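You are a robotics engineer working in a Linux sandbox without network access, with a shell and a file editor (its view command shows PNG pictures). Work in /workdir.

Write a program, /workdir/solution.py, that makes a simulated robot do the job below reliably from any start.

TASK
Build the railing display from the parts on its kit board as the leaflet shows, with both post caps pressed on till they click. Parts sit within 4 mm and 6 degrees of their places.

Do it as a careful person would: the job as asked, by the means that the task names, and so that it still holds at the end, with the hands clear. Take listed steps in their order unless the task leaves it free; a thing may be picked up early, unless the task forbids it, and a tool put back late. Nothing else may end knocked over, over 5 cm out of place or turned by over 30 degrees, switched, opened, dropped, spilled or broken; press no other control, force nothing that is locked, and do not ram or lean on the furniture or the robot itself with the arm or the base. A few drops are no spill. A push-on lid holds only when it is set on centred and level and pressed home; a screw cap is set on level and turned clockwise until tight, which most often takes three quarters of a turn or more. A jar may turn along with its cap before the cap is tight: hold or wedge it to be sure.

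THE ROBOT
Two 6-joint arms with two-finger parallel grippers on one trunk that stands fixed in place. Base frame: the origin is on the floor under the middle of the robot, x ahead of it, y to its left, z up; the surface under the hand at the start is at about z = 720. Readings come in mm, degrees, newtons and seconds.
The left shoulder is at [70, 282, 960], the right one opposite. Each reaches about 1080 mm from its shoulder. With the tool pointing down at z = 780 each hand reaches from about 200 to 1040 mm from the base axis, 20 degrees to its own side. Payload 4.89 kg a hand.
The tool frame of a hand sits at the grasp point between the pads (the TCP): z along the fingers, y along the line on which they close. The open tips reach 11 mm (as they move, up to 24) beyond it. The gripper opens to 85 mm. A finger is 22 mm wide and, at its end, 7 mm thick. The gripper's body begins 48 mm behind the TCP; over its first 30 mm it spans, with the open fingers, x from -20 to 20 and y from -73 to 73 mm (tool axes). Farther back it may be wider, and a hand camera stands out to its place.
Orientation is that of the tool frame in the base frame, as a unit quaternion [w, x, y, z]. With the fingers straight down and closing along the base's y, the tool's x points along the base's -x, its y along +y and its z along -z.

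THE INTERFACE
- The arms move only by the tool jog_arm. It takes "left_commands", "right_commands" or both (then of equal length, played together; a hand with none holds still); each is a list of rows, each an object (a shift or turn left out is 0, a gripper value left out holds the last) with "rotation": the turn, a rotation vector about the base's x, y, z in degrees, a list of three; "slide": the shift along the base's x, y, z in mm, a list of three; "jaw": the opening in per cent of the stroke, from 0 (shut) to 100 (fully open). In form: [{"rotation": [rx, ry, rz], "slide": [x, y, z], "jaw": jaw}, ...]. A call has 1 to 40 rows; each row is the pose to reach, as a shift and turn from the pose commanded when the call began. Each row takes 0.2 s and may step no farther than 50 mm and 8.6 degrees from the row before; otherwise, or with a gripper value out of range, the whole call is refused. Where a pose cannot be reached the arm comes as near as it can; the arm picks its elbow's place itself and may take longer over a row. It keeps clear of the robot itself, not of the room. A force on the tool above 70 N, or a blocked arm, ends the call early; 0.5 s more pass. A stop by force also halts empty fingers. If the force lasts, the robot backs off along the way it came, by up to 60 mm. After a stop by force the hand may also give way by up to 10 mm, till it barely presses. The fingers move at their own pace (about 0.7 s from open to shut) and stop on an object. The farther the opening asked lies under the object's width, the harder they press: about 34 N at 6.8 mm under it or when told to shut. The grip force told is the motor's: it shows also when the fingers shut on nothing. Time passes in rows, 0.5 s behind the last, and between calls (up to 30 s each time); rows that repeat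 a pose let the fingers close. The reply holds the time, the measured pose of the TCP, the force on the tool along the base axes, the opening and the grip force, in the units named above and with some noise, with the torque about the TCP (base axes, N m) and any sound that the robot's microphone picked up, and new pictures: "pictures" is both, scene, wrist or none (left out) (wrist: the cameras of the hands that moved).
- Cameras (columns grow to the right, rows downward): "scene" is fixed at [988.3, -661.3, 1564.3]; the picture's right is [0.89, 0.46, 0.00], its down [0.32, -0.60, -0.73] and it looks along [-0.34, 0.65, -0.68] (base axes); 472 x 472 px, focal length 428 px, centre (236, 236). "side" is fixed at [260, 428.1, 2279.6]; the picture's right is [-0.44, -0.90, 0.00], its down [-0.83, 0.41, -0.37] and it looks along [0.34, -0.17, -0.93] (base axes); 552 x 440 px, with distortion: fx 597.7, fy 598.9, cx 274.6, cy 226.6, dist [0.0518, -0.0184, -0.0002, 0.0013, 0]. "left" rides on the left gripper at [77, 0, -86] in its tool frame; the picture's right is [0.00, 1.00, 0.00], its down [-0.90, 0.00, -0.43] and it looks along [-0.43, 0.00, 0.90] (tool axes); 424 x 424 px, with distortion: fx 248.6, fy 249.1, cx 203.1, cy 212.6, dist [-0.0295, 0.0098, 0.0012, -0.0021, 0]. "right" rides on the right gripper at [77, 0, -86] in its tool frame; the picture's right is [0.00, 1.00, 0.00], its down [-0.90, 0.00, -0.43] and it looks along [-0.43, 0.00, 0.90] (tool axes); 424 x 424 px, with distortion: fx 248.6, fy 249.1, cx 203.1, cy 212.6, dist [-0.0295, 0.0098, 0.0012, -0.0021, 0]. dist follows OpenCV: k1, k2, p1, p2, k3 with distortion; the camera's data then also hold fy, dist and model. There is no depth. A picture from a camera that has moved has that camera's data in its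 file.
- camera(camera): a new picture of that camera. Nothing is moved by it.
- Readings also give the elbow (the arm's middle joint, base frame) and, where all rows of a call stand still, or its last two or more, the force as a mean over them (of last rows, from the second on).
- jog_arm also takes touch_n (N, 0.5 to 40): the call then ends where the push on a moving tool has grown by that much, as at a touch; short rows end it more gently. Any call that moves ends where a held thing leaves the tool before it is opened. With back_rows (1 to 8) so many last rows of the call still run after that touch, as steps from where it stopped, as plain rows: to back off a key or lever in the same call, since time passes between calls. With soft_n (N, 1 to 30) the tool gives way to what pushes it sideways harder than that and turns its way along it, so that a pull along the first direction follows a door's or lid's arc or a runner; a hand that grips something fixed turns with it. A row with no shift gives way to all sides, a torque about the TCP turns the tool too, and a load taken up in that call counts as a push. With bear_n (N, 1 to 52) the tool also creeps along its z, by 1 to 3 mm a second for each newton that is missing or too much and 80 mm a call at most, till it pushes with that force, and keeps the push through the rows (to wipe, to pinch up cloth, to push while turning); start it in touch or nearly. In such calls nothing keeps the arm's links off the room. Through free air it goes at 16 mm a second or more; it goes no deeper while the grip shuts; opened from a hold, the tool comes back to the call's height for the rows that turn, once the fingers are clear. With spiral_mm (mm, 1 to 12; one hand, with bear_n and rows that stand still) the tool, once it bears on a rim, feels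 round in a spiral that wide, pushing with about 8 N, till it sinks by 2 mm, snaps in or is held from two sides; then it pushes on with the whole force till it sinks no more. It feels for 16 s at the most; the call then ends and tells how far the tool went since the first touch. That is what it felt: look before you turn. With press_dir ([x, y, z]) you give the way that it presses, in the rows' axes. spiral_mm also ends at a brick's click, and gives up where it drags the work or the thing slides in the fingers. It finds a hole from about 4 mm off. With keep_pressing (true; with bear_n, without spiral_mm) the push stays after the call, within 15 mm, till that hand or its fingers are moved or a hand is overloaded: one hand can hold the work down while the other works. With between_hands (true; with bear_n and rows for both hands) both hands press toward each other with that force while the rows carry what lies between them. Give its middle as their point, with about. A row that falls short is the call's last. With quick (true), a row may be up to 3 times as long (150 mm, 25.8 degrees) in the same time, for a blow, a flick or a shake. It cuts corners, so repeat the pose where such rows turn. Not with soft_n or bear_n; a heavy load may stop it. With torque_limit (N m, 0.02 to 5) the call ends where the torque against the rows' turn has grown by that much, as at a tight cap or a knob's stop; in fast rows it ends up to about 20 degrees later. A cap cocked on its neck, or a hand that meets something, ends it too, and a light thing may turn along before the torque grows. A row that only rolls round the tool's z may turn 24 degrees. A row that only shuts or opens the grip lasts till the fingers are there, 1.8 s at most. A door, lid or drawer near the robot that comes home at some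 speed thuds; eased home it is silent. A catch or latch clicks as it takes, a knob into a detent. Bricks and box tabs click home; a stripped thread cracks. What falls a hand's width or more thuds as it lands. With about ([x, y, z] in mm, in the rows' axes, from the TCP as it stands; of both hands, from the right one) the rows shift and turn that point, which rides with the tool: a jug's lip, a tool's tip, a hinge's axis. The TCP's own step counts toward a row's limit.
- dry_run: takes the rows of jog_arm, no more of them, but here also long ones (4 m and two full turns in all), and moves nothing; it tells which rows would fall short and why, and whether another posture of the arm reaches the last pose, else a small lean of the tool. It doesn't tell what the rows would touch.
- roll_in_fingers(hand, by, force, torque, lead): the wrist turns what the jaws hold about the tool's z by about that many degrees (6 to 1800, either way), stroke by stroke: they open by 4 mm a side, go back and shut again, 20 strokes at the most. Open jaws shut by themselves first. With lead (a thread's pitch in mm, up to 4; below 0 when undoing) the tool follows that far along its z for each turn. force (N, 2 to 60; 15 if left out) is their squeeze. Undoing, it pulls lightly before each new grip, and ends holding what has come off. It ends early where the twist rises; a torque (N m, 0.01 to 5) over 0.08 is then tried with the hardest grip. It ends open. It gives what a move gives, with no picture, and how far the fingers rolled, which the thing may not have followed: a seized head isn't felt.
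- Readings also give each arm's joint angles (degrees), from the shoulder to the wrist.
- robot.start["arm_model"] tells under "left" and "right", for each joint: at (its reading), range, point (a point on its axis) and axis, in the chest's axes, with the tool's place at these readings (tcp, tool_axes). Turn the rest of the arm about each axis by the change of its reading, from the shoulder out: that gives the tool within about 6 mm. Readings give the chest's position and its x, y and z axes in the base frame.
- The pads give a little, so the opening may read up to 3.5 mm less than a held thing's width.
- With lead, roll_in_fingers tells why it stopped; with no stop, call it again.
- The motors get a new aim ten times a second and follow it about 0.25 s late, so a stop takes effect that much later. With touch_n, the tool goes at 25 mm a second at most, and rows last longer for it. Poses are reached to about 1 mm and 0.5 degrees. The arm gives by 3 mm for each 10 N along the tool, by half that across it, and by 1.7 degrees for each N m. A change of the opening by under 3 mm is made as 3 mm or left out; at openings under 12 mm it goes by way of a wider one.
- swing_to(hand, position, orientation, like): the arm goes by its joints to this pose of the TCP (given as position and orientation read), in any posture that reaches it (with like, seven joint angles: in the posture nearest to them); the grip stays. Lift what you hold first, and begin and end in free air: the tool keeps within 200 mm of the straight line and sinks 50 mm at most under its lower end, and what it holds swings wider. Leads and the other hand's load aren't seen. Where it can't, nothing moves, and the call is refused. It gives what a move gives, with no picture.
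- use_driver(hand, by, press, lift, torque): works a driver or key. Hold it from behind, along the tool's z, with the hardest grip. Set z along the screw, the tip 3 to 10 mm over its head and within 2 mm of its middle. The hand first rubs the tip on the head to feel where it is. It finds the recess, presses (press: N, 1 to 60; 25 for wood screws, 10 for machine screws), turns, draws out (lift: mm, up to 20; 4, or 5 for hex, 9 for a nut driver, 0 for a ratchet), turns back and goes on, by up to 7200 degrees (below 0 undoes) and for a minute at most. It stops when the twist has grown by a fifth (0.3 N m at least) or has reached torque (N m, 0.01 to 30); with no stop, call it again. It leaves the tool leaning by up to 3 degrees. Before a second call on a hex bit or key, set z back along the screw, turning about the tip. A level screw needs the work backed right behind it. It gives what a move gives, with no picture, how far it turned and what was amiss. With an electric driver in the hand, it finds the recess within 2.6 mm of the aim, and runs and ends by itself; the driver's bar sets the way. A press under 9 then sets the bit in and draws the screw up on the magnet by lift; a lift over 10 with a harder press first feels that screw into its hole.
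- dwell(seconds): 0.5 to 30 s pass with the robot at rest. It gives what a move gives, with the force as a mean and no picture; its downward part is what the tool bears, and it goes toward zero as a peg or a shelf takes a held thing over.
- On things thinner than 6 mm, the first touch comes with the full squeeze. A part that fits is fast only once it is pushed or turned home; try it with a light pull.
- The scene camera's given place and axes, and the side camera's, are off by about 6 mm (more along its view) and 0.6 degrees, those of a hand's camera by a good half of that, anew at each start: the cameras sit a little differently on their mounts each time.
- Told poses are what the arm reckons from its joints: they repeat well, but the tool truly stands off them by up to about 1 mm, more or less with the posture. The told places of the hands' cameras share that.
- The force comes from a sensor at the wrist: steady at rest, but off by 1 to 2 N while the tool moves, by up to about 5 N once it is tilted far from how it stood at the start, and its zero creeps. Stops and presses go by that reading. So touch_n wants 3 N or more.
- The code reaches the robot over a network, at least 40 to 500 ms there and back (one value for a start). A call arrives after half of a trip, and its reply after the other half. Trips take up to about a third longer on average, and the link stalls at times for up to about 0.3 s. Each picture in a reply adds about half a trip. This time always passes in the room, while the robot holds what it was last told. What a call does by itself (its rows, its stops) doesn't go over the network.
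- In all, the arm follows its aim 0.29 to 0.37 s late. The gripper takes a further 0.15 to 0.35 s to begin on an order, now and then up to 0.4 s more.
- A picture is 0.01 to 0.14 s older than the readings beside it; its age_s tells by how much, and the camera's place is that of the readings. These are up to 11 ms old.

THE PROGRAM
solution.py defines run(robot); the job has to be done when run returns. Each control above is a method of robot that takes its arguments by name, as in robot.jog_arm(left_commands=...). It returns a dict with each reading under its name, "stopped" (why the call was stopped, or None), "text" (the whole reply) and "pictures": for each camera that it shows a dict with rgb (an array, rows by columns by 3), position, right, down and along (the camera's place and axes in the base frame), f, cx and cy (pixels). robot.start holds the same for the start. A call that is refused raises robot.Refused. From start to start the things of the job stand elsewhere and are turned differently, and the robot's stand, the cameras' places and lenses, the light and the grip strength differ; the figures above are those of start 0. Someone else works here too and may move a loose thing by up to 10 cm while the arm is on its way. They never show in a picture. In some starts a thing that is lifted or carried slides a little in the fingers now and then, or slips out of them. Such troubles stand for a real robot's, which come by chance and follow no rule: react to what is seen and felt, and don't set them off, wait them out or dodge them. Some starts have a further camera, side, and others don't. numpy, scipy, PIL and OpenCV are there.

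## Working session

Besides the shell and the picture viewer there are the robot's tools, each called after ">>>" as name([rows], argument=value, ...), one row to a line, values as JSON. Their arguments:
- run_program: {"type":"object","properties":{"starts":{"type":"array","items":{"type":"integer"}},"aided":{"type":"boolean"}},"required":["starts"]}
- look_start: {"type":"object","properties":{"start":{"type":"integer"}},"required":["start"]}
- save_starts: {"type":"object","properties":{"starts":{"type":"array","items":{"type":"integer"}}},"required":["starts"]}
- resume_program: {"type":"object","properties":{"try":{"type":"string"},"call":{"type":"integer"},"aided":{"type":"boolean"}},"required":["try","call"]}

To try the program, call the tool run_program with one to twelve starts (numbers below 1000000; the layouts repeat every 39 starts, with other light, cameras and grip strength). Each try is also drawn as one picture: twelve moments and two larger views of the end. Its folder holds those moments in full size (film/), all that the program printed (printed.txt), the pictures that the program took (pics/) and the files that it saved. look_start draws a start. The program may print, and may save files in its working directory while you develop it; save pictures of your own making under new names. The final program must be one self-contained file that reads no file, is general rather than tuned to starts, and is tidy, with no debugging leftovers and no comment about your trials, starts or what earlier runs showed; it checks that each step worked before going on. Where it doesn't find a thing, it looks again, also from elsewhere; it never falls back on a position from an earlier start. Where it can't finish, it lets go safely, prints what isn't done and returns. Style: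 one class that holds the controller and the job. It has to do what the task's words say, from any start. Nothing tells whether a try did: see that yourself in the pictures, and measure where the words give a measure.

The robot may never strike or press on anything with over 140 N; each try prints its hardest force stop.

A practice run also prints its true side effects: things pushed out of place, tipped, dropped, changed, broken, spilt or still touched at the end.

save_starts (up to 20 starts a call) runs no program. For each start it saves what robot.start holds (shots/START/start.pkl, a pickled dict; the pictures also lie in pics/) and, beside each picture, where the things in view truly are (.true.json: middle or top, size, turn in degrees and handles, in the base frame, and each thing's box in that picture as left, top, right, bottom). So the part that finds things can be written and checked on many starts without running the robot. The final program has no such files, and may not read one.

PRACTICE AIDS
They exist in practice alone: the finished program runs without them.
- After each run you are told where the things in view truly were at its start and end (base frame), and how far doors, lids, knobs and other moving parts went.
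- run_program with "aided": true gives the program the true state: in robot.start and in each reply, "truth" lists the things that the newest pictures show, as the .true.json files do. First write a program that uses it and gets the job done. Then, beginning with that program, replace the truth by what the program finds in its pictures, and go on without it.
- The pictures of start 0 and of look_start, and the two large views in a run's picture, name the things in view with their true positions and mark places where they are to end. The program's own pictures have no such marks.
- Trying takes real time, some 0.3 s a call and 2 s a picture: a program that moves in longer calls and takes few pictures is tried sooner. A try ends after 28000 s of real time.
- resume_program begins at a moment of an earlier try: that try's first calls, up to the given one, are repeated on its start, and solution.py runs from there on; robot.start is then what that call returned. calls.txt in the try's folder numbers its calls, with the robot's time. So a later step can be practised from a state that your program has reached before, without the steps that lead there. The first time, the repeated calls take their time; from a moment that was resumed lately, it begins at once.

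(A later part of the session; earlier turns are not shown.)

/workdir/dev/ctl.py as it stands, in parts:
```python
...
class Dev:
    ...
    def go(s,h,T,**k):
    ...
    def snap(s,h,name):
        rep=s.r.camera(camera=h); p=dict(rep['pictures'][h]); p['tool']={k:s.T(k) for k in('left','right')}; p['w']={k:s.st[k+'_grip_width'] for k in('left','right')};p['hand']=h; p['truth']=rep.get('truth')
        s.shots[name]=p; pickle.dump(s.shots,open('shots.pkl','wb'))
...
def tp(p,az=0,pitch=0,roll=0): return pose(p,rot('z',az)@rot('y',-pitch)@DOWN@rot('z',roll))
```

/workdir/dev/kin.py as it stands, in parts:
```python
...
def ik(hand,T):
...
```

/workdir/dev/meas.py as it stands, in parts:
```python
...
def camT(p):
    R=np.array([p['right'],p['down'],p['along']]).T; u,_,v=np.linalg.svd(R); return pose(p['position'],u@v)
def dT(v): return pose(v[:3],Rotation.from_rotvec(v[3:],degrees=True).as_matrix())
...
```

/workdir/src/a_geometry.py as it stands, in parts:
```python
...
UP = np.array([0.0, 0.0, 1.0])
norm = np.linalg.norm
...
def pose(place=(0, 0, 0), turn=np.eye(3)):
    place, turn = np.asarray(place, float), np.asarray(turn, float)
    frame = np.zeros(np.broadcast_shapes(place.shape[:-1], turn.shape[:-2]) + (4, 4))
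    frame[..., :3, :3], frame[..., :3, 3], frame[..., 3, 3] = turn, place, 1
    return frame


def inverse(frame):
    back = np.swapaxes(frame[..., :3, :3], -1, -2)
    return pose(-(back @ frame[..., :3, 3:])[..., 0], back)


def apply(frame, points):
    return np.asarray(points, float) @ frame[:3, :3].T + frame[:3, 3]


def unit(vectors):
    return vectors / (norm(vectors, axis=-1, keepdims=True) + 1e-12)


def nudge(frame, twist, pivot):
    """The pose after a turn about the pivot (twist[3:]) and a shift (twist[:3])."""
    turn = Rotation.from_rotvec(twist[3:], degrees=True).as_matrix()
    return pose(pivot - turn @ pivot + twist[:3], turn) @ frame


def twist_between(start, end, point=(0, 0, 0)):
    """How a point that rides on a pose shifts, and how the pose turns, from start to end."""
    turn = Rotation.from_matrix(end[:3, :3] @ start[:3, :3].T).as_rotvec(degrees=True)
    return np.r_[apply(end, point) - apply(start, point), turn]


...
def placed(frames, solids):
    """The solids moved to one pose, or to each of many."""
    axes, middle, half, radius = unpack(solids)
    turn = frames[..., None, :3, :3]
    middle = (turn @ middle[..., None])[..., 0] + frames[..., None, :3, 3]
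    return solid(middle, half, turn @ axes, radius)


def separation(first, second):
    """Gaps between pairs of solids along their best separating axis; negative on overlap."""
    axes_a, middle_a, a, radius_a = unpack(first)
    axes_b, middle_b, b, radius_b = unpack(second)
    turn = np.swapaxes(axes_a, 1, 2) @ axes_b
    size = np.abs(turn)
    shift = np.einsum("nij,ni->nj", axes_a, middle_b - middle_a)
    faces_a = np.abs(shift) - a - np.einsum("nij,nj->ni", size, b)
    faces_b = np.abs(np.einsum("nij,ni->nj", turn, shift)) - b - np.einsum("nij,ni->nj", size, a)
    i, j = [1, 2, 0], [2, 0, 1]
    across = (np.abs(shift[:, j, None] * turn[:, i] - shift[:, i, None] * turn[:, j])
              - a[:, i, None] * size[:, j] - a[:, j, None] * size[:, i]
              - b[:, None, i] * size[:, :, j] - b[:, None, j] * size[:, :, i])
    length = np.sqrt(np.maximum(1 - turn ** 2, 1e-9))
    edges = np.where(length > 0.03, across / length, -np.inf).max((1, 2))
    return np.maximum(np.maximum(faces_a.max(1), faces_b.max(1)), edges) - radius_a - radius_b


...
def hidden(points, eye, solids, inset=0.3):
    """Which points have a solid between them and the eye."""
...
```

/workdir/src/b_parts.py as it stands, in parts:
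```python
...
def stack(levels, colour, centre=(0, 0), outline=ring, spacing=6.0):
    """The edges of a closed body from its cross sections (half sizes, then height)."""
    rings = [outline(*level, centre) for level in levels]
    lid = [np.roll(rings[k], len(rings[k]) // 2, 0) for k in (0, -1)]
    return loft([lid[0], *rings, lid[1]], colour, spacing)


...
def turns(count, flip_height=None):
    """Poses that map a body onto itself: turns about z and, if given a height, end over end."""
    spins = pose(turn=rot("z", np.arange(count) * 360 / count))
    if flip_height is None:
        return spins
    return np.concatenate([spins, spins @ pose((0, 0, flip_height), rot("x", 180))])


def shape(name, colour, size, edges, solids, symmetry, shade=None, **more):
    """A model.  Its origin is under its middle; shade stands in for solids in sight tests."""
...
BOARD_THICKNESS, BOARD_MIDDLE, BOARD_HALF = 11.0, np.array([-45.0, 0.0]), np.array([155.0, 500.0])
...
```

```bash
cd /workdir/src && cat > c_vision.py <<'EOF'
from b_parts import *  # BUILD


# ---------------------------------------------------------------------------- pictures

TABLE_Z = 720.0
PINE_TINT = np.array([4.8, 0.23, 0.40])
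OPPONENTS = np.array([[0.33, 0.34, 0.33], [0.8, 0.0, -0.8], [0.5, -1.0, 0.5]], np.float32)
COARSE_TO_FINE, FINE = (9, 6, 4, 3, 2, 2), (4, 3, 2, 2)
CELL, LAYER = 4.0, 6.0

# Standard deviations of a pose before it is fitted: three shifts, then three turns.
LOOSE = np.array([15, 15, 8, 12, 12, 12.0])
RESTING = np.array([10, 10, 0.3, 0.05, 0.05, 10.0])
NEARLY = np.array([0.8, 0.8, 0.6, 0.1, 0.1, 0.2])
FIXED = np.array([0.1, 0.1, 0.1, 0.01, 0.01, 0.02])
ARM_ERROR = np.array([0.7, 0.7, 0.5, 0.06, 0.06, 0.06])
MOUNT_ERROR = np.array([4, 4, 4, 0.5, 0.5, 0.5])


def make_thing(model, frame):
    return Record(shape=model, pose=frame, holder=None, seated=False, support=0.0, tint=0.0, seen=0.0, views=[])


def make_view(picture, hand, mount, robot):
    """A picture with its camera, the mount's correction and the robot's solids at that time."""
    left, _, right = np.linalg.svd(np.array([picture["right"], picture["down"], picture["along"]]).T)
    rgb = picture["rgb"].astype(np.float32)
    logs = np.log(cv2.GaussianBlur(rgb, (0, 0), 0.9) + 2)
    return Record(
        hand=hand, mount=mount, robot=robot, told=pose(picture["position"], left @ right), drift=np.eye(4),
        focus=np.array([picture["f"], picture.get("fy", picture["f"])]),
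        centre=np.array([picture["cx"], picture["cy"]]), lens=np.array(picture.get("dist", np.zeros(5))),
        size=np.array(rgb.shape[1::-1]), shades=cv2.GaussianBlur(255 * (rgb / 255) ** 0.8 @ OPPONENTS.T, (0, 0), 0.6),
        tints=np.dstack([logs[..., 1], logs[..., 0] - logs[..., 1], logs[..., 1] - logs[..., 2]]),
        pine=PINE_TINT, classes=None)


def camera_pose(view, rides_along=False):
    frame = view.told @ view.mount.pose
    return frame if rides_along else view.drift @ frame


def project(view, camera, points):
    """Pixels of points, and whether they fall inside the picture."""
    local = (points - camera[:3, 3]) @ camera[:3, :3]
    depth = np.maximum(local[..., 2], 5)
    x, y = local[..., 0] / depth, local[..., 1] / depth
    square = np.minimum(x * x + y * y, 2.5)
    k1, k2, p1, p2, k3 = view.lens
    bulge = 1 + square * (k1 + square * (k2 + square * k3))
    pixels = np.stack([x * bulge + 2 * p1 * x * y + p2 * (square + 2 * x * x),
                       y * bulge + 2 * p2 * x * y + p1 * (square + 2 * y * y)], -1) * view.focus + view.centre
    return pixels, (depth > 20) & (pixels > 4).all(-1) & (pixels < view.size - 5).all(-1)


def sample(image, pixels, method=cv2.INTER_LINEAR):
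    pixels = pixels.astype(np.float32)
    return cv2.remap(image, pixels[..., 0], pixels[..., 1], method, borderMode=cv2.BORDER_REPLICATE)


def balance(view, site, scenery, fallback):
    """Takes the kit board's colour in this picture as the reference for all other colours."""
    grid = np.array(list(product(np.linspace(-0.9, 0.9, 14), np.linspace(-0.97, 0.97, 40))))
    points = apply(site, np.c_[BOARD_MIDDLE + BOARD_HALF * grid, np.ones(len(grid))])
    camera = camera_pose(view)
    pixels, inside = project(view, camera, points)
    inside[inside] = ~hidden(points[inside], camera[:3, 3], np.concatenate([scenery, view.robot]))
    view.pine, view.classes = fallback, None
    if inside.sum() >= 25:
        view.pine = np.median(sample(view.tints, pixels[None, inside])[0], 0)


def colour_classes(view):
    """How well each pixel goes with each of the kit's colours, from 0 to 1."""
    if view.classes is None:
        light, red, yellow = np.moveaxis((view.tints - view.pine).astype(np.float32), -1, 0)

        def ramp(value, no, yes):
            return np.clip((value - no) / (yes - no), 0, 1)

        grey = ramp(red, 0.2, 0.1) * ramp(light, -1.2, -0.8)
        view.classes = [
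            grey * ramp(yellow + 0.45 * red, -0.05, -0.17),
            ramp(light, -0.6, -1.0) * ramp(red - 0.3 * yellow, 0.38, 0.22),
            ramp(red + yellow, 0.35, 0.55) * ramp(red, 0.15, 0.28) * ramp(yellow, 0.0, 0.12),
            grey * ramp(yellow + 0.45 * red, -0.02, -0.12),
            ramp(red, 0.0, 0.1) * ramp(red, 0.42, 0.3) * ramp(yellow, -0.2, -0.08) * ramp(yellow, 0.35, 0.22)
            * ramp(light, -0.1, -0.3) * ramp(light, -1.3, -1.0),
            ramp(np.hypot(red, yellow), 0.22, 0.1) * ramp(light, -0.8, -0.4)]
    return view.classes


def class_at(view, colours, pixels):
    """For rows of pixels, how well each row goes with the colour that is expected of it."""
    values = np.zeros(pixels.shape[:2], np.float32)
    for colour in np.unique(colours):
        values[colours == colour] = sample(colour_classes(view)[colour], pixels[colours == colour])
    return values


# ---------------------------------------------------------------------------- fitting models


def rides_with(thing, view):
    return thing.holder is not None and thing.holder == view.hand


def visible_edges(view, thing, scenery):
    """The edge samples of a thing that this view shows, with their weights and outward sides."""
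    model, camera = thing.shape, camera_pose(view, rides_with(thing, view))
    local = inverse(thing.pose) @ camera
    pixels, shown = project(view, local, model.points)
    sight = local[:3, 3] - model.points
    distance = norm(sight, axis=1)
    normal = unit(np.cross(sight, model.tangents))
    widths = np.einsum("nij,nj->ni", model.across, normal) * (1, -1) * (view.focus[0] / distance)[:, None]
    facing = widths > 0
    outline = facing[:, 0] != facing[:, 1]
    shown &= np.where(model.smooth, outline, facing.any(1))
    shown &= np.abs(np.sum(sight * model.tangents, 1)) < 0.96 * distance
    index = np.nonzero(shown)[0]
    solids = np.concatenate([placed(thing.pose, model.shade), scenery, view.robot])
    index = index[~hidden(apply(thing.pose, model.points[index]), camera[:3, 3], solids)]
    narrowest = np.where(facing, widths, np.inf).min(1)
    weight = np.where(model.smooth, 1.0, np.clip(narrowest / 3, 0.15, 1)) * np.where(outline, 1.0, 0.6)
    inward = np.where(facing[:, :1], normal, -normal)
    return Record(index=index, weight=weight[index], outline=outline[index], inward=inward[index])


def match_edges(view, thing, edges, reach):
    """Looks across each model edge for the picture's edge, up to reach pixels away."""
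    model = thing.shape
    local = inverse(thing.pose) @ camera_pose(view, rides_with(thing, view))
    points = model.points[edges.index]
    pixels = project(view, local, points)[0]
    along = unit(project(view, local, points + 0.3 * model.tangents[edges.index])[0] - pixels)
    normal = along[:, ::-1] * (1, -1)
    normal *= np.sign(np.sum(normal * (project(view, local, points + 0.3 * edges.inward)[0] - pixels), 1))[:, None]
    steps = np.arange(-2 * reach - 4, 2 * reach + 5) / 2
    line = pixels[:, None] + normal[:, None] * steps[:, None]
    profile = sum(sample(view.shades, line + k * along[:, None], cv2.INTER_CUBIC) for k in (-1.5, 0, 1.5)) / 3
    slope = norm(profile[:, 4:-2] - profile[:, 2:-4], axis=2)
    tint = class_at(view, model.colours[edges.index], line)
    inner, outer = tint[:, 8:], tint[:, :-8]
    likely = 0.5 + inner * np.where(edges.outline[:, None], 1.3 - outer, 0.5)
    middle, steps = slope[:, 1:-1], steps[4:-4]
    peak = (middle >= slope[:, :-2]) & (middle > slope[:, 2:]) & (middle > 2)
    merit = peak * np.sqrt(np.minimum(middle, 30)) * likely * np.exp(-0.5 * (steps / (0.6 * reach)) ** 2)
    rows, best = np.arange(len(points)), merit.argmax(1)
    before, top, after = slope[rows, best], slope[rows, best + 1], slope[rows, best + 2]
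    offset = steps[best] + np.clip(0.25 * (before - after) / np.minimum(before - 2 * top + after, -1e-6), -0.3, 0.3)
    strength = np.where(peak[rows, best], np.minimum(top / 9, 1), 0)
    return Record(points=points, normal=normal, target=pixels + normal * offset[:, None], offset=offset,
                  weight=edges.weight * strength, tint=inner[:, 2 * reach])


def edge_equations(view, thing, match):
    """Misses in pixels, the points, and how each miss changes as its point moves."""
    camera = camera_pose(view, rides_with(thing, view))
    points = apply(thing.pose, match.points)
    local = (points - camera[:3, 3]) @ camera[:3, :3]
    pull = match.normal * view.focus / local[:, 2:]
    pull = np.c_[pull, -np.sum(pull * local[:, :2], 1) / local[:, 2]] @ camera[:3, :3].T
    return np.sum((project(view, camera, points)[0] - match.target) * match.normal, 1), points, pull


def unknown(owner, field, sigma, pivot, axes=np.eye(3)):
    """A pose to be fitted, with how far it may be from its present value along the given axes."""
    start = getattr(owner, field)
    scale = np.kron(np.eye(2), axes.T) / sigma[:, None]
    return Record(owner=owner, field=field, start=start, pivot=np.asarray(pivot, float), belief=scale.T @ scale)


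def free_pose(thing, sigma):
    return unknown(thing, "pose", sigma, thing.shape.middle)


def fit(views, things, unknowns, others, reaches=COARSE_TO_FINE):
    """Adjusts poses of things, drifts of views and camera mounts till models and pictures agree.

    The other things only hide what is behind them.  Leaves on each thing how well it fits.
    """
    slot = {id(item.owner): 6 * i for i, item in enumerate(unknowns)}
    pairs = []
    for level, reach in enumerate(reaches):
        if level in (0, len(reaches) - 3):
            pairs = edge_pairs(views, things, others)
        matches = [match_edges(view, thing, edges, reach) for view, thing, edges in pairs]
        for _ in range(2):
            matrix, vector = np.zeros((6 * len(unknowns),) * 2), np.zeros(6 * len(unknowns))
            pivots = [apply(getattr(item.owner, item.field), item.pivot) for item in unknowns]
            for i, item in enumerate(unknowns):
                part = slice(6 * i, 6 * i + 6)
                matrix[part, part] = item.belief
                vector[part] = item.belief @ twist_between(item.start, getattr(item.owner, item.field), item.pivot)
            for (view, thing, _), match in zip(pairs, matches):
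                miss, points, pull = edge_equations(view, thing, match)
                told = view.told if rides_with(thing, view) else view.drift @ view.told
                movers = [(thing, points, pull), (view.mount, apply(inverse(told), points), -pull @ told[:3, :3])]
                if not rides_with(thing, view):
                    movers.append((view, points, -pull))
                columns, slopes = [], []
                for owner, where, way in movers:
                    if id(owner) in slot:
                        first = slot[id(owner)]
                        columns += range(first, first + 6)
                        slopes += [way, np.radians(np.cross(where - pivots[first // 6], way))]
                if columns:
                    slopes = np.hstack(slopes)
                    weighted = slopes.T * (match.weight / (1 + (miss / (0.22 * reach)) ** 2))
                    matrix[np.ix_(columns, columns)] += weighted @ slopes
                    vector[columns] += weighted @ miss
            step = -np.linalg.solve(matrix, vector).reshape(-1, 6)
            for item, twist, pivot in zip(unknowns, step, pivots):
                setattr(item.owner, item.field, nudge(getattr(item.owner, item.field), twist, pivot))
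    judge(pairs, things)


def solids_of(things, field="solids"):
    return np.concatenate([np.zeros((0, 16))] + [placed(thing.pose, getattr(thing.shape, field)) for thing in things])


def edge_pairs(views, things, others):
    pairs = []
    for thing in things:
        scenery = solids_of([other for other in [*things, *others] if other is not thing], "shade")
        for view in thing.views if thing.shape.name == "pads" else views:
            edges = visible_edges(view, thing, scenery)
            if len(edges.index) >= 6:
                pairs.append((view, thing, edges))
    return pairs


def judge(pairs, things, slack=0.8):
    """Notes on each thing how much of it was seen, and how well edges and colours bear it out."""
    for thing in things:
        totals = np.zeros(3)
        for view, owner, edges in pairs:
            if owner is thing:
                match = match_edges(view, thing, edges, max(2, int(2 * slack)))
                totals += (edges.weight.sum(), match.weight @ np.exp(-0.5 * (match.offset / slack) ** 2),
                           edges.weight @ match.tint)
        thing.seen, (thing.support, thing.tint) = totals[0], totals[1:] / (totals[0] + 5)


def merit(thing):
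    return thing.support * min(1.0, 0.4 + thing.tint)


# ---------------------------------------------------------------------------- coarse search


def colour_volume(views, frame, low, high, colour):
    """Gives a function from a layer's number to the map of how surely a colour fills its cells."""
    xs, ys = np.arange(low[0], high[0], CELL), np.arange(low[1], high[1], CELL)
    grid = np.stack([*np.meshgrid(xs, ys, indexing="ij"), np.zeros((len(xs), len(ys)))], -1)
    images = []
    for view in views:
        camera = camera_pose(view)
        pixels = np.stack(np.meshgrid(*(np.arange(3, size, 6) for size in view.size)), -1)
        rays = np.dstack([(pixels - view.centre) / view.focus, np.ones(pixels.shape[:2])]) @ camera[:3, :3].T
        lengths = (camera[2, 3] - TABLE_Z) / np.maximum(-rays[..., 2:], 0.3)
        covered = hidden((camera[:3, 3] + rays * lengths).reshape(-1, 3), camera[:3, 3], view.robot, -2)
        clear = cv2.erode((~covered).reshape(pixels.shape[:2]).astype(np.float32), np.ones((3, 3)))
        clear = cv2.resize(clear, tuple(view.size), interpolation=cv2.INTER_NEAREST)
        images.append(np.dstack([colour_classes(view)[colour] * clear, clear]))
    layers = {}

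    def layer(number):
        if number not in layers:
            total = np.zeros(grid.shape[:2] + (2,), np.float32)
            for view, image in zip(views, images):
                pixels, inside = project(view, inverse(frame) @ camera_pose(view), grid + number * LAYER * UP)
                total += sample(image, pixels) * inside[..., None]
            layers[number] = total[..., 0] / (total[..., 1] + 0.4)
        return layers[number]

    return layer, grid


def body_points(model, count=90):
    """Points spread over a model's skin, in its main colour."""
    own = model.colours == model.colour
    ways = model.across[own]
    depth = np.minimum(norm(ways, axis=2, keepdims=True) / 2, 12)
    points = (model.points[own, None] + unit(ways) * depth).reshape(-1, 3)
    return points[np.random.default_rng(0).permutation(len(points))[:count]]


def surrounding_points(points, count=70):
    """Points a little outside the footprint of a body, at the height of the nearest part of it."""
    low, high = points.min(0) - 12, points.max(0) + 12
    around = np.stack(np.meshgrid(np.arange(low[0], high[0], CELL), np.arange(low[1], high[1], CELL)), -1).reshape(-1, 2)
    distance = norm(around[:, None] - points[:, :2], axis=2)
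    keep = np.nonzero(np.abs(distance.min(1) - 10) < 2)[0]
    keep = keep[np.random.default_rng(0).permutation(len(keep))[:count]]
    return np.c_[around[keep], points[distance[keep].argmin(1), 2]]


def coarse_search(volume, frame, model, stances, count):
    """The likeliest poses of a model; stances are poses about the frame's origin, to be slid about."""
    layer, grid = volume
    body = body_points(model)
    outline = model.points[model.colours == model.colour][::2]
    pad, shape_xy = 64, grid.shape[:2]
    padded, best, which = {}, np.zeros(shape_xy, np.float32), np.zeros(shape_xy, int)
    for number, stance in enumerate(stances):
        score = np.zeros(shape_xy, np.float32)
        for points, gain in ((apply(stance, body), 1.0), (surrounding_points(apply(stance, outline)), -0.7)):
            total = np.zeros(shape_xy, np.float32)
            for i, j, k in np.round(points / (CELL, CELL, LAYER)).astype(int):
                if k not in padded:
                    padded[k] = np.pad(layer(k), pad)
                total += padded[k][pad + i:pad + i + shape_xy[0], pad + j:pad + j + shape_xy[1]]
            score += total * (gain / len(points))
        which[score > best] = number
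        best = np.maximum(best, score)
    found = []
    while len(found) < count and best.max() > 0.1:
        cell = np.unravel_index(best.argmax(), shape_xy)
        found.append((best[cell], frame @ pose(grid[cell]) @ stances[which[cell]]))
        best[norm(grid - grid[cell], axis=2) < max(0.5 * model.size.min(), 20)] = 0
    return found
EOF
cat > /workdir/solution.py <<'EOF'
import sys; sys.path.insert(0,'/workdir/dev')
from ctl import *
def run(robot):
    d=Dev(robot)
    T=robot.start['truth']; b=[t for t in T if 'baluster' in t['name']]; S=np.array((b[0]['centre'][0]+55,max(t['centre'][1] for t in b)+276,731.))
    def view(h,x,y,z,az,pitch,name):
        T=tp(S+[x,y,z],az,pitch); base=np.array([60,420 if h=='left' else -420,T[2,3]])
        while ik(h,T)[1]<15: T[:3,3]+=(base-T[:3,3])*.01
        d.go(h,T); d.snap(h,name); d.shots[name]['q']={k:np.delete(d.st[k+'_joint angles'],2) for k in('left','right')}; d.shots[name]['site']=S
    d.go('right',tp([480,-400,1150]))
    view('left',-90,-100,330,-35,15,0)
    view('left',-130,100,330,0,10,1)
    view('left',0,280,330,-30,0,2)
    view('left',-120,330,310,25,15,3)
    view('left',-20,470,320,0,0,4)
    view('left',-120,500,300,-15,15,5)
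    d.go('left',tp([520,450,1100]))
    view('right',-120,-470,350,5,15,6)
    view('right',30,-380,350,-10,10,7)
    view('right',-130,-300,340,-20,10,8)
    view('right',0,-200,350,20,20,9)
    view('right',-100,-120,330,45,15,10)
    pickle.dump(d.shots,open('shots.pkl','wb'))
EOF
```

```text
(no output)
```

>>> run_program(starts=[2,37,31,10], aided=true)

```text
start 2: the program ran to its end; ended at 30 s after 24 calls; force stops 0; side effects: none; picture: runs/006_start2/film.png
truly, at the start (base frame, mm): white trim collar middle [758.0, 483.0, 740.0], turned -94.0 degrees; bracketed post sleeve middle [842.0, -160.0, 841.0], turned 98.0 degrees; white trim collar middle [744.0, 691.0, 738.0], turned 89.0 degrees; bracketed post sleeve middle [1036.0, -44.0, 748.0], turned -90.0 degrees; white rail support middle [912.0, 632.0, 753.0], turned -112.0 degrees; white bottom rail middle [624.0, 566.0, 746.0], turned -93.0 degrees; silver guide rail middle [663.0, 183.0, 742.0], turned -90.0 degrees; black baluster middle [758.0, -93.0, 804.0], turned -90.0 degrees; black baluster middle [758.0, -140.0, 804.0], turned -90.0 degrees; black baluster middle [758.0, -187.0, 804.0], turned -90.0 degrees; black baluster middle [758.0, -234.0, 804.0], turned -90.0 degrees; black baluster middle [758.0, -281.0, 804.0], turned -90.0 degrees; cedar hand rail middle [668.0, -137.0, 744.0], turned -90.0 degrees; black post cap middle [857.0, 725.0, 737.0], turned 7.0 degrees; black post cap middle [846.0, 582.0, 748.0], turned -72.0 degrees; railing display base middle [813.0, 183.0, 800.0], turned -90.0 degrees
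truly, at the end (base frame, mm): white trim collar middle [758.0, 483.0, 740.0], turned -94.0 degrees; bracketed post sleeve middle [842.0, -160.0, 841.0], turned 98.0 degrees; white trim collar middle [744.0, 691.0, 738.0], turned 89.0 degrees; bracketed post sleeve middle [1036.0, -44.0, 748.0], turned -90.0 degrees; white rail support middle [912.0, 632.0, 753.0], turned -112.0 degrees; white bottom rail middle [624.0, 566.0, 746.0], turned -93.0 degrees; silver guide rail middle [663.0, 183.0, 742.0], turned -90.0 degrees; black baluster middle [758.0, -93.0, 804.0], turned -90.0 degrees; black baluster middle [758.0, -140.0, 804.0], turned -90.0 degrees; black baluster middle [758.0, -187.0, 804.0], turned -90.0 degrees; black baluster middle [758.0, -234.0, 804.0], turned -90.0 degrees; black baluster middle [758.0, -281.0, 804.0], turned -90.0 degrees; cedar hand rail middle [668.0, -137.0, 744.0], turned -90.0 degrees; black post cap middle [857.0, 725.0, 737.0], turned 7.0 degrees; black post cap middle [846.0, 582.0, 748.0], turned -72.0 degrees; railing display base middle [813.0, 183.0, 800.0], turned -90.0 degrees

start 37: the program ran to its end; ended at 33 s after 24 calls; force stops 0; side effects: none; picture: runs/006_start37/film.png
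truly, at the start (base frame, mm): white trim collar middle [752.0, 505.0, 740.0], turned -95.0 degrees; bracketed post sleeve middle [855.0, -368.0, 831.0], turned 86.0 degrees; white trim collar middle [720.0, 610.0, 740.0], turned 12.0 degrees; bracketed post sleeve middle [753.0, -385.0, 828.0], turned 180.0 degrees; white rail support middle [828.0, 733.0, 742.0], turned -48.0 degrees; white bottom rail middle [595.0, 573.0, 735.0], turned 90.0 degrees; silver guide rail middle [663.0, 183.0, 742.0], turned -90.0 degrees; black baluster middle [758.0, -93.0, 804.0], turned -90.0 degrees; black baluster middle [758.0, -140.0, 804.0], turned -90.0 degrees; black baluster middle [758.0, -187.0, 804.0], turned -90.0 degrees; black baluster middle [758.0, -234.0, 804.0], turned -90.0 degrees; black baluster middle [758.0, -281.0, 804.0], turned -90.0 degrees; cedar hand rail middle [618.0, -142.0, 739.0], turned -87.0 degrees; black post cap middle [845.0, 481.0, 748.0], turned 16.0 degrees; black post cap middle [886.0, 584.0, 748.0], turned 164.0 degrees; vice jaw middle [532.0, -580.0, 950.0], slid to -0.0 (shut 0.0, open 80.0)
truly, at the end (base frame, mm): white trim collar middle [752.0, 505.0, 740.0], turned -95.0 degrees; bracketed post sleeve middle [855.0, -368.0, 831.0], turned 86.0 degrees; white trim collar middle [720.0, 610.0, 740.0], turned 12.0 degrees; bracketed post sleeve middle [753.0, -385.0, 828.0], turned 180.0 degrees; white rail support middle [828.0, 733.0, 742.0], turned -48.0 degrees; white bottom rail middle [595.0, 573.0, 735.0], turned 90.0 degrees; silver guide rail middle [663.0, 183.0, 742.0], turned -90.0 degrees; black baluster middle [758.0, -93.0, 804.0], turned -90.0 degrees; black baluster middle [758.0, -140.0, 804.0], turned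 -90.0 degrees; black baluster middle [758.0, -187.0, 804.0], turned -90.0 degrees; black baluster middle [758.0, -234.0, 804.0], turned -90.0 degrees; black baluster middle [758.0, -281.0, 804.0], turned -90.0 degrees; cedar hand rail middle [618.0, -142.0, 739.0], turned -87.0 degrees; black post cap middle [845.0, 481.0, 748.0], turned 16.0 degrees; black post cap middle [886.0, 584.0, 748.0], turned 164.0 degrees; railing display base middle [813.0, 183.0, 800.0], turned -90.0 degrees
truly, parts that move: vice jaw slides from 0 (shut) to 80 (open) mm: -0 at the start, -0 to -0 on the way, -0 at the end

start 31: the program ran to its end; ended at 38 s after 24 calls; force stops 0; side effects: none; picture: runs/006_start31/film.png
truly, at the start (base frame, mm): white trim collar middle [739.0, 460.0, 740.0], turned 81.0 degrees; bracketed post sleeve middle [888.0, -385.0, 828.0], turned -90.0 degrees; white trim collar middle [806.0, 582.0, 740.0], turned 179.0 degrees; bracketed post sleeve middle [821.0, -120.0, 841.0], turned -65.0 degrees; white rail support middle [719.0, 707.0, 732.0], turned 176.0 degrees; white bottom rail middle [663.0, 503.0, 746.0], turned -90.0 degrees; silver guide rail middle [663.0, 183.0, 742.0], turned -90.0 degrees; black baluster middle [758.0, -93.0, 804.0], turned -90.0 degrees; black baluster middle [758.0, -140.0, 804.0], turned -90.0 degrees; black baluster middle [758.0, -187.0, 804.0], turned -90.0 degrees; black baluster middle [758.0, -234.0, 804.0], turned -90.0 degrees; black baluster middle [758.0, -281.0, 804.0], turned -90.0 degrees; cedar hand rail middle [633.0, -246.0, 744.0], turned 85.0 degrees; black post cap middle [868.0, 473.0, 748.0], turned -95.0 degrees; black post cap middle [881.0, 715.0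, 738.0], turned -13.0 degrees; vice jaw middle [532.0, -580.0, 950.0], slid to -0.0 (shut 0.0, open 80.0)
truly, at the end (base frame, mm): white trim collar middle [739.0, 460.0, 740.0], turned 81.0 degrees; bracketed post sleeve middle [888.0, -385.0, 828.0], turned -90.0 degrees; white trim collar middle [806.0, 582.0, 740.0], turned 179.0 degrees; bracketed post sleeve middle [821.0, -120.0, 841.0], turned -65.0 degrees; white rail support middle [719.0, 707.0, 732.0], turned 176.0 degrees; white bottom rail middle [663.0, 503.0, 746.0], turned -90.0 degrees; silver guide rail middle [663.0, 183.0, 742.0], turned -90.0 degrees; black baluster middle [758.0, -93.0, 804.0], turned -90.0 degrees; black baluster middle [758.0, -140.0, 804.0], turned -90.0 degrees; black baluster middle [758.0, -187.0, 804.0], turned -90.0 degrees; black baluster middle [758.0, -234.0, 804.0], turned -90.0 degrees; black baluster middle [758.0, -281.0, 804.0], turned -90.0 degrees; cedar hand rail middle [633.0, -246.0, 744.0], turned 85.0 degrees; black post cap middle [868.0, 473.0, 748.0], turned -95.0 degrees; black post cap middle [881.0, 715.0, 738.0], turned -13.0 degrees; railing display base middle [813.0, 183.0, 800.0], turned -90.0 degrees
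truly, parts that move: vice jaw slides from 0 (shut) to 80 (open) mm: -0 at the start, -0 to -0 on the way, -0 at the end

start 10: the program ran to its end; ended at 39 s after 24 calls; force stops 0; side effects: none; picture: runs/006_start10/film.png
truly, at the start (base frame, mm): white trim collar middle [799.0, 492.0, 740.0], turned -45.0 degrees; bracketed post sleeve middle [919.0, -139.0, 841.0], turned -14.0 degrees; white trim collar middle [787.0, 628.0, 740.0], turned -51.0 degrees; bracketed post sleeve middle [1083.0, -266.0, 757.0], turned 16.0 degrees; white rail support middle [948.0, 637.0, 753.0], turned 151.0 degrees; white bottom rail middle [693.0, 481.0, 746.0], turned -95.0 degrees; silver guide rail middle [713.0, 183.0, 742.0], turned -90.0 degrees; black baluster middle [808.0, -93.0, 804.0], turned -90.0 degrees; black baluster middle [808.0, -140.0, 804.0], turned -90.0 degrees; black baluster middle [808.0, -187.0, 804.0], turned -90.0 degrees; black baluster middle [808.0, -234.0, 804.0], turned -90.0 degrees; black baluster middle [808.0, -281.0, 804.0], turned -90.0 degrees; cedar hand rail middle [722.0, -166.0, 744.0], turned -92.0 degrees; black post cap middle [873.0, 736.0, 737.0], turned 17.0 degrees; black post cap middle [925.0, 529.0, 748.0], turned -10.0 degrees; vice jaw middle [583.0, -580.0, 950.0], slid to -0.0 (shut 0.0, open 80.0)
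truly, at the end (base frame, mm): white trim collar middle [799.0, 492.0, 740.0], turned -45.0 degrees; bracketed post sleeve middle [919.0, -139.0, 841.0], turned -14.0 degrees; white trim collar middle [787.0, 628.0, 740.0], turned -51.0 degrees; bracketed post sleeve middle [1083.0, -266.0, 757.0], turned 16.0 degrees; white rail support middle [948.0, 637.0, 753.0], turned 151.0 degrees; white bottom rail middle [693.0, 481.0, 746.0], turned -95.0 degrees; silver guide rail middle [713.0, 183.0, 742.0], turned -90.0 degrees; black baluster middle [808.0, -93.0, 804.0], turned -90.0 degrees; black baluster middle [808.0, -140.0, 804.0], turned -90.0 degrees; black baluster middle [808.0, -187.0, 804.0], turned -90.0 degrees; black baluster middle [808.0, -234.0, 804.0], turned -90.0 degrees; black baluster middle [808.0, -281.0, 804.0], turned -90.0 degrees; cedar hand rail middle [722.0, -166.0, 744.0], turned -92.0 degrees; black post cap middle [873.0, 736.0, 737.0], turned 17.0 degrees; black post cap middle [925.0, 529.0, 748.0], turned -10.0 degrees; railing display base middle [863.0, 183.0, 800.0], turned -90.0 degrees
truly, parts that move: vice jaw slides from 0 (shut) to 80 (open) mm: -0 at the start, -0 to -0 on the way, -0 at the end
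```

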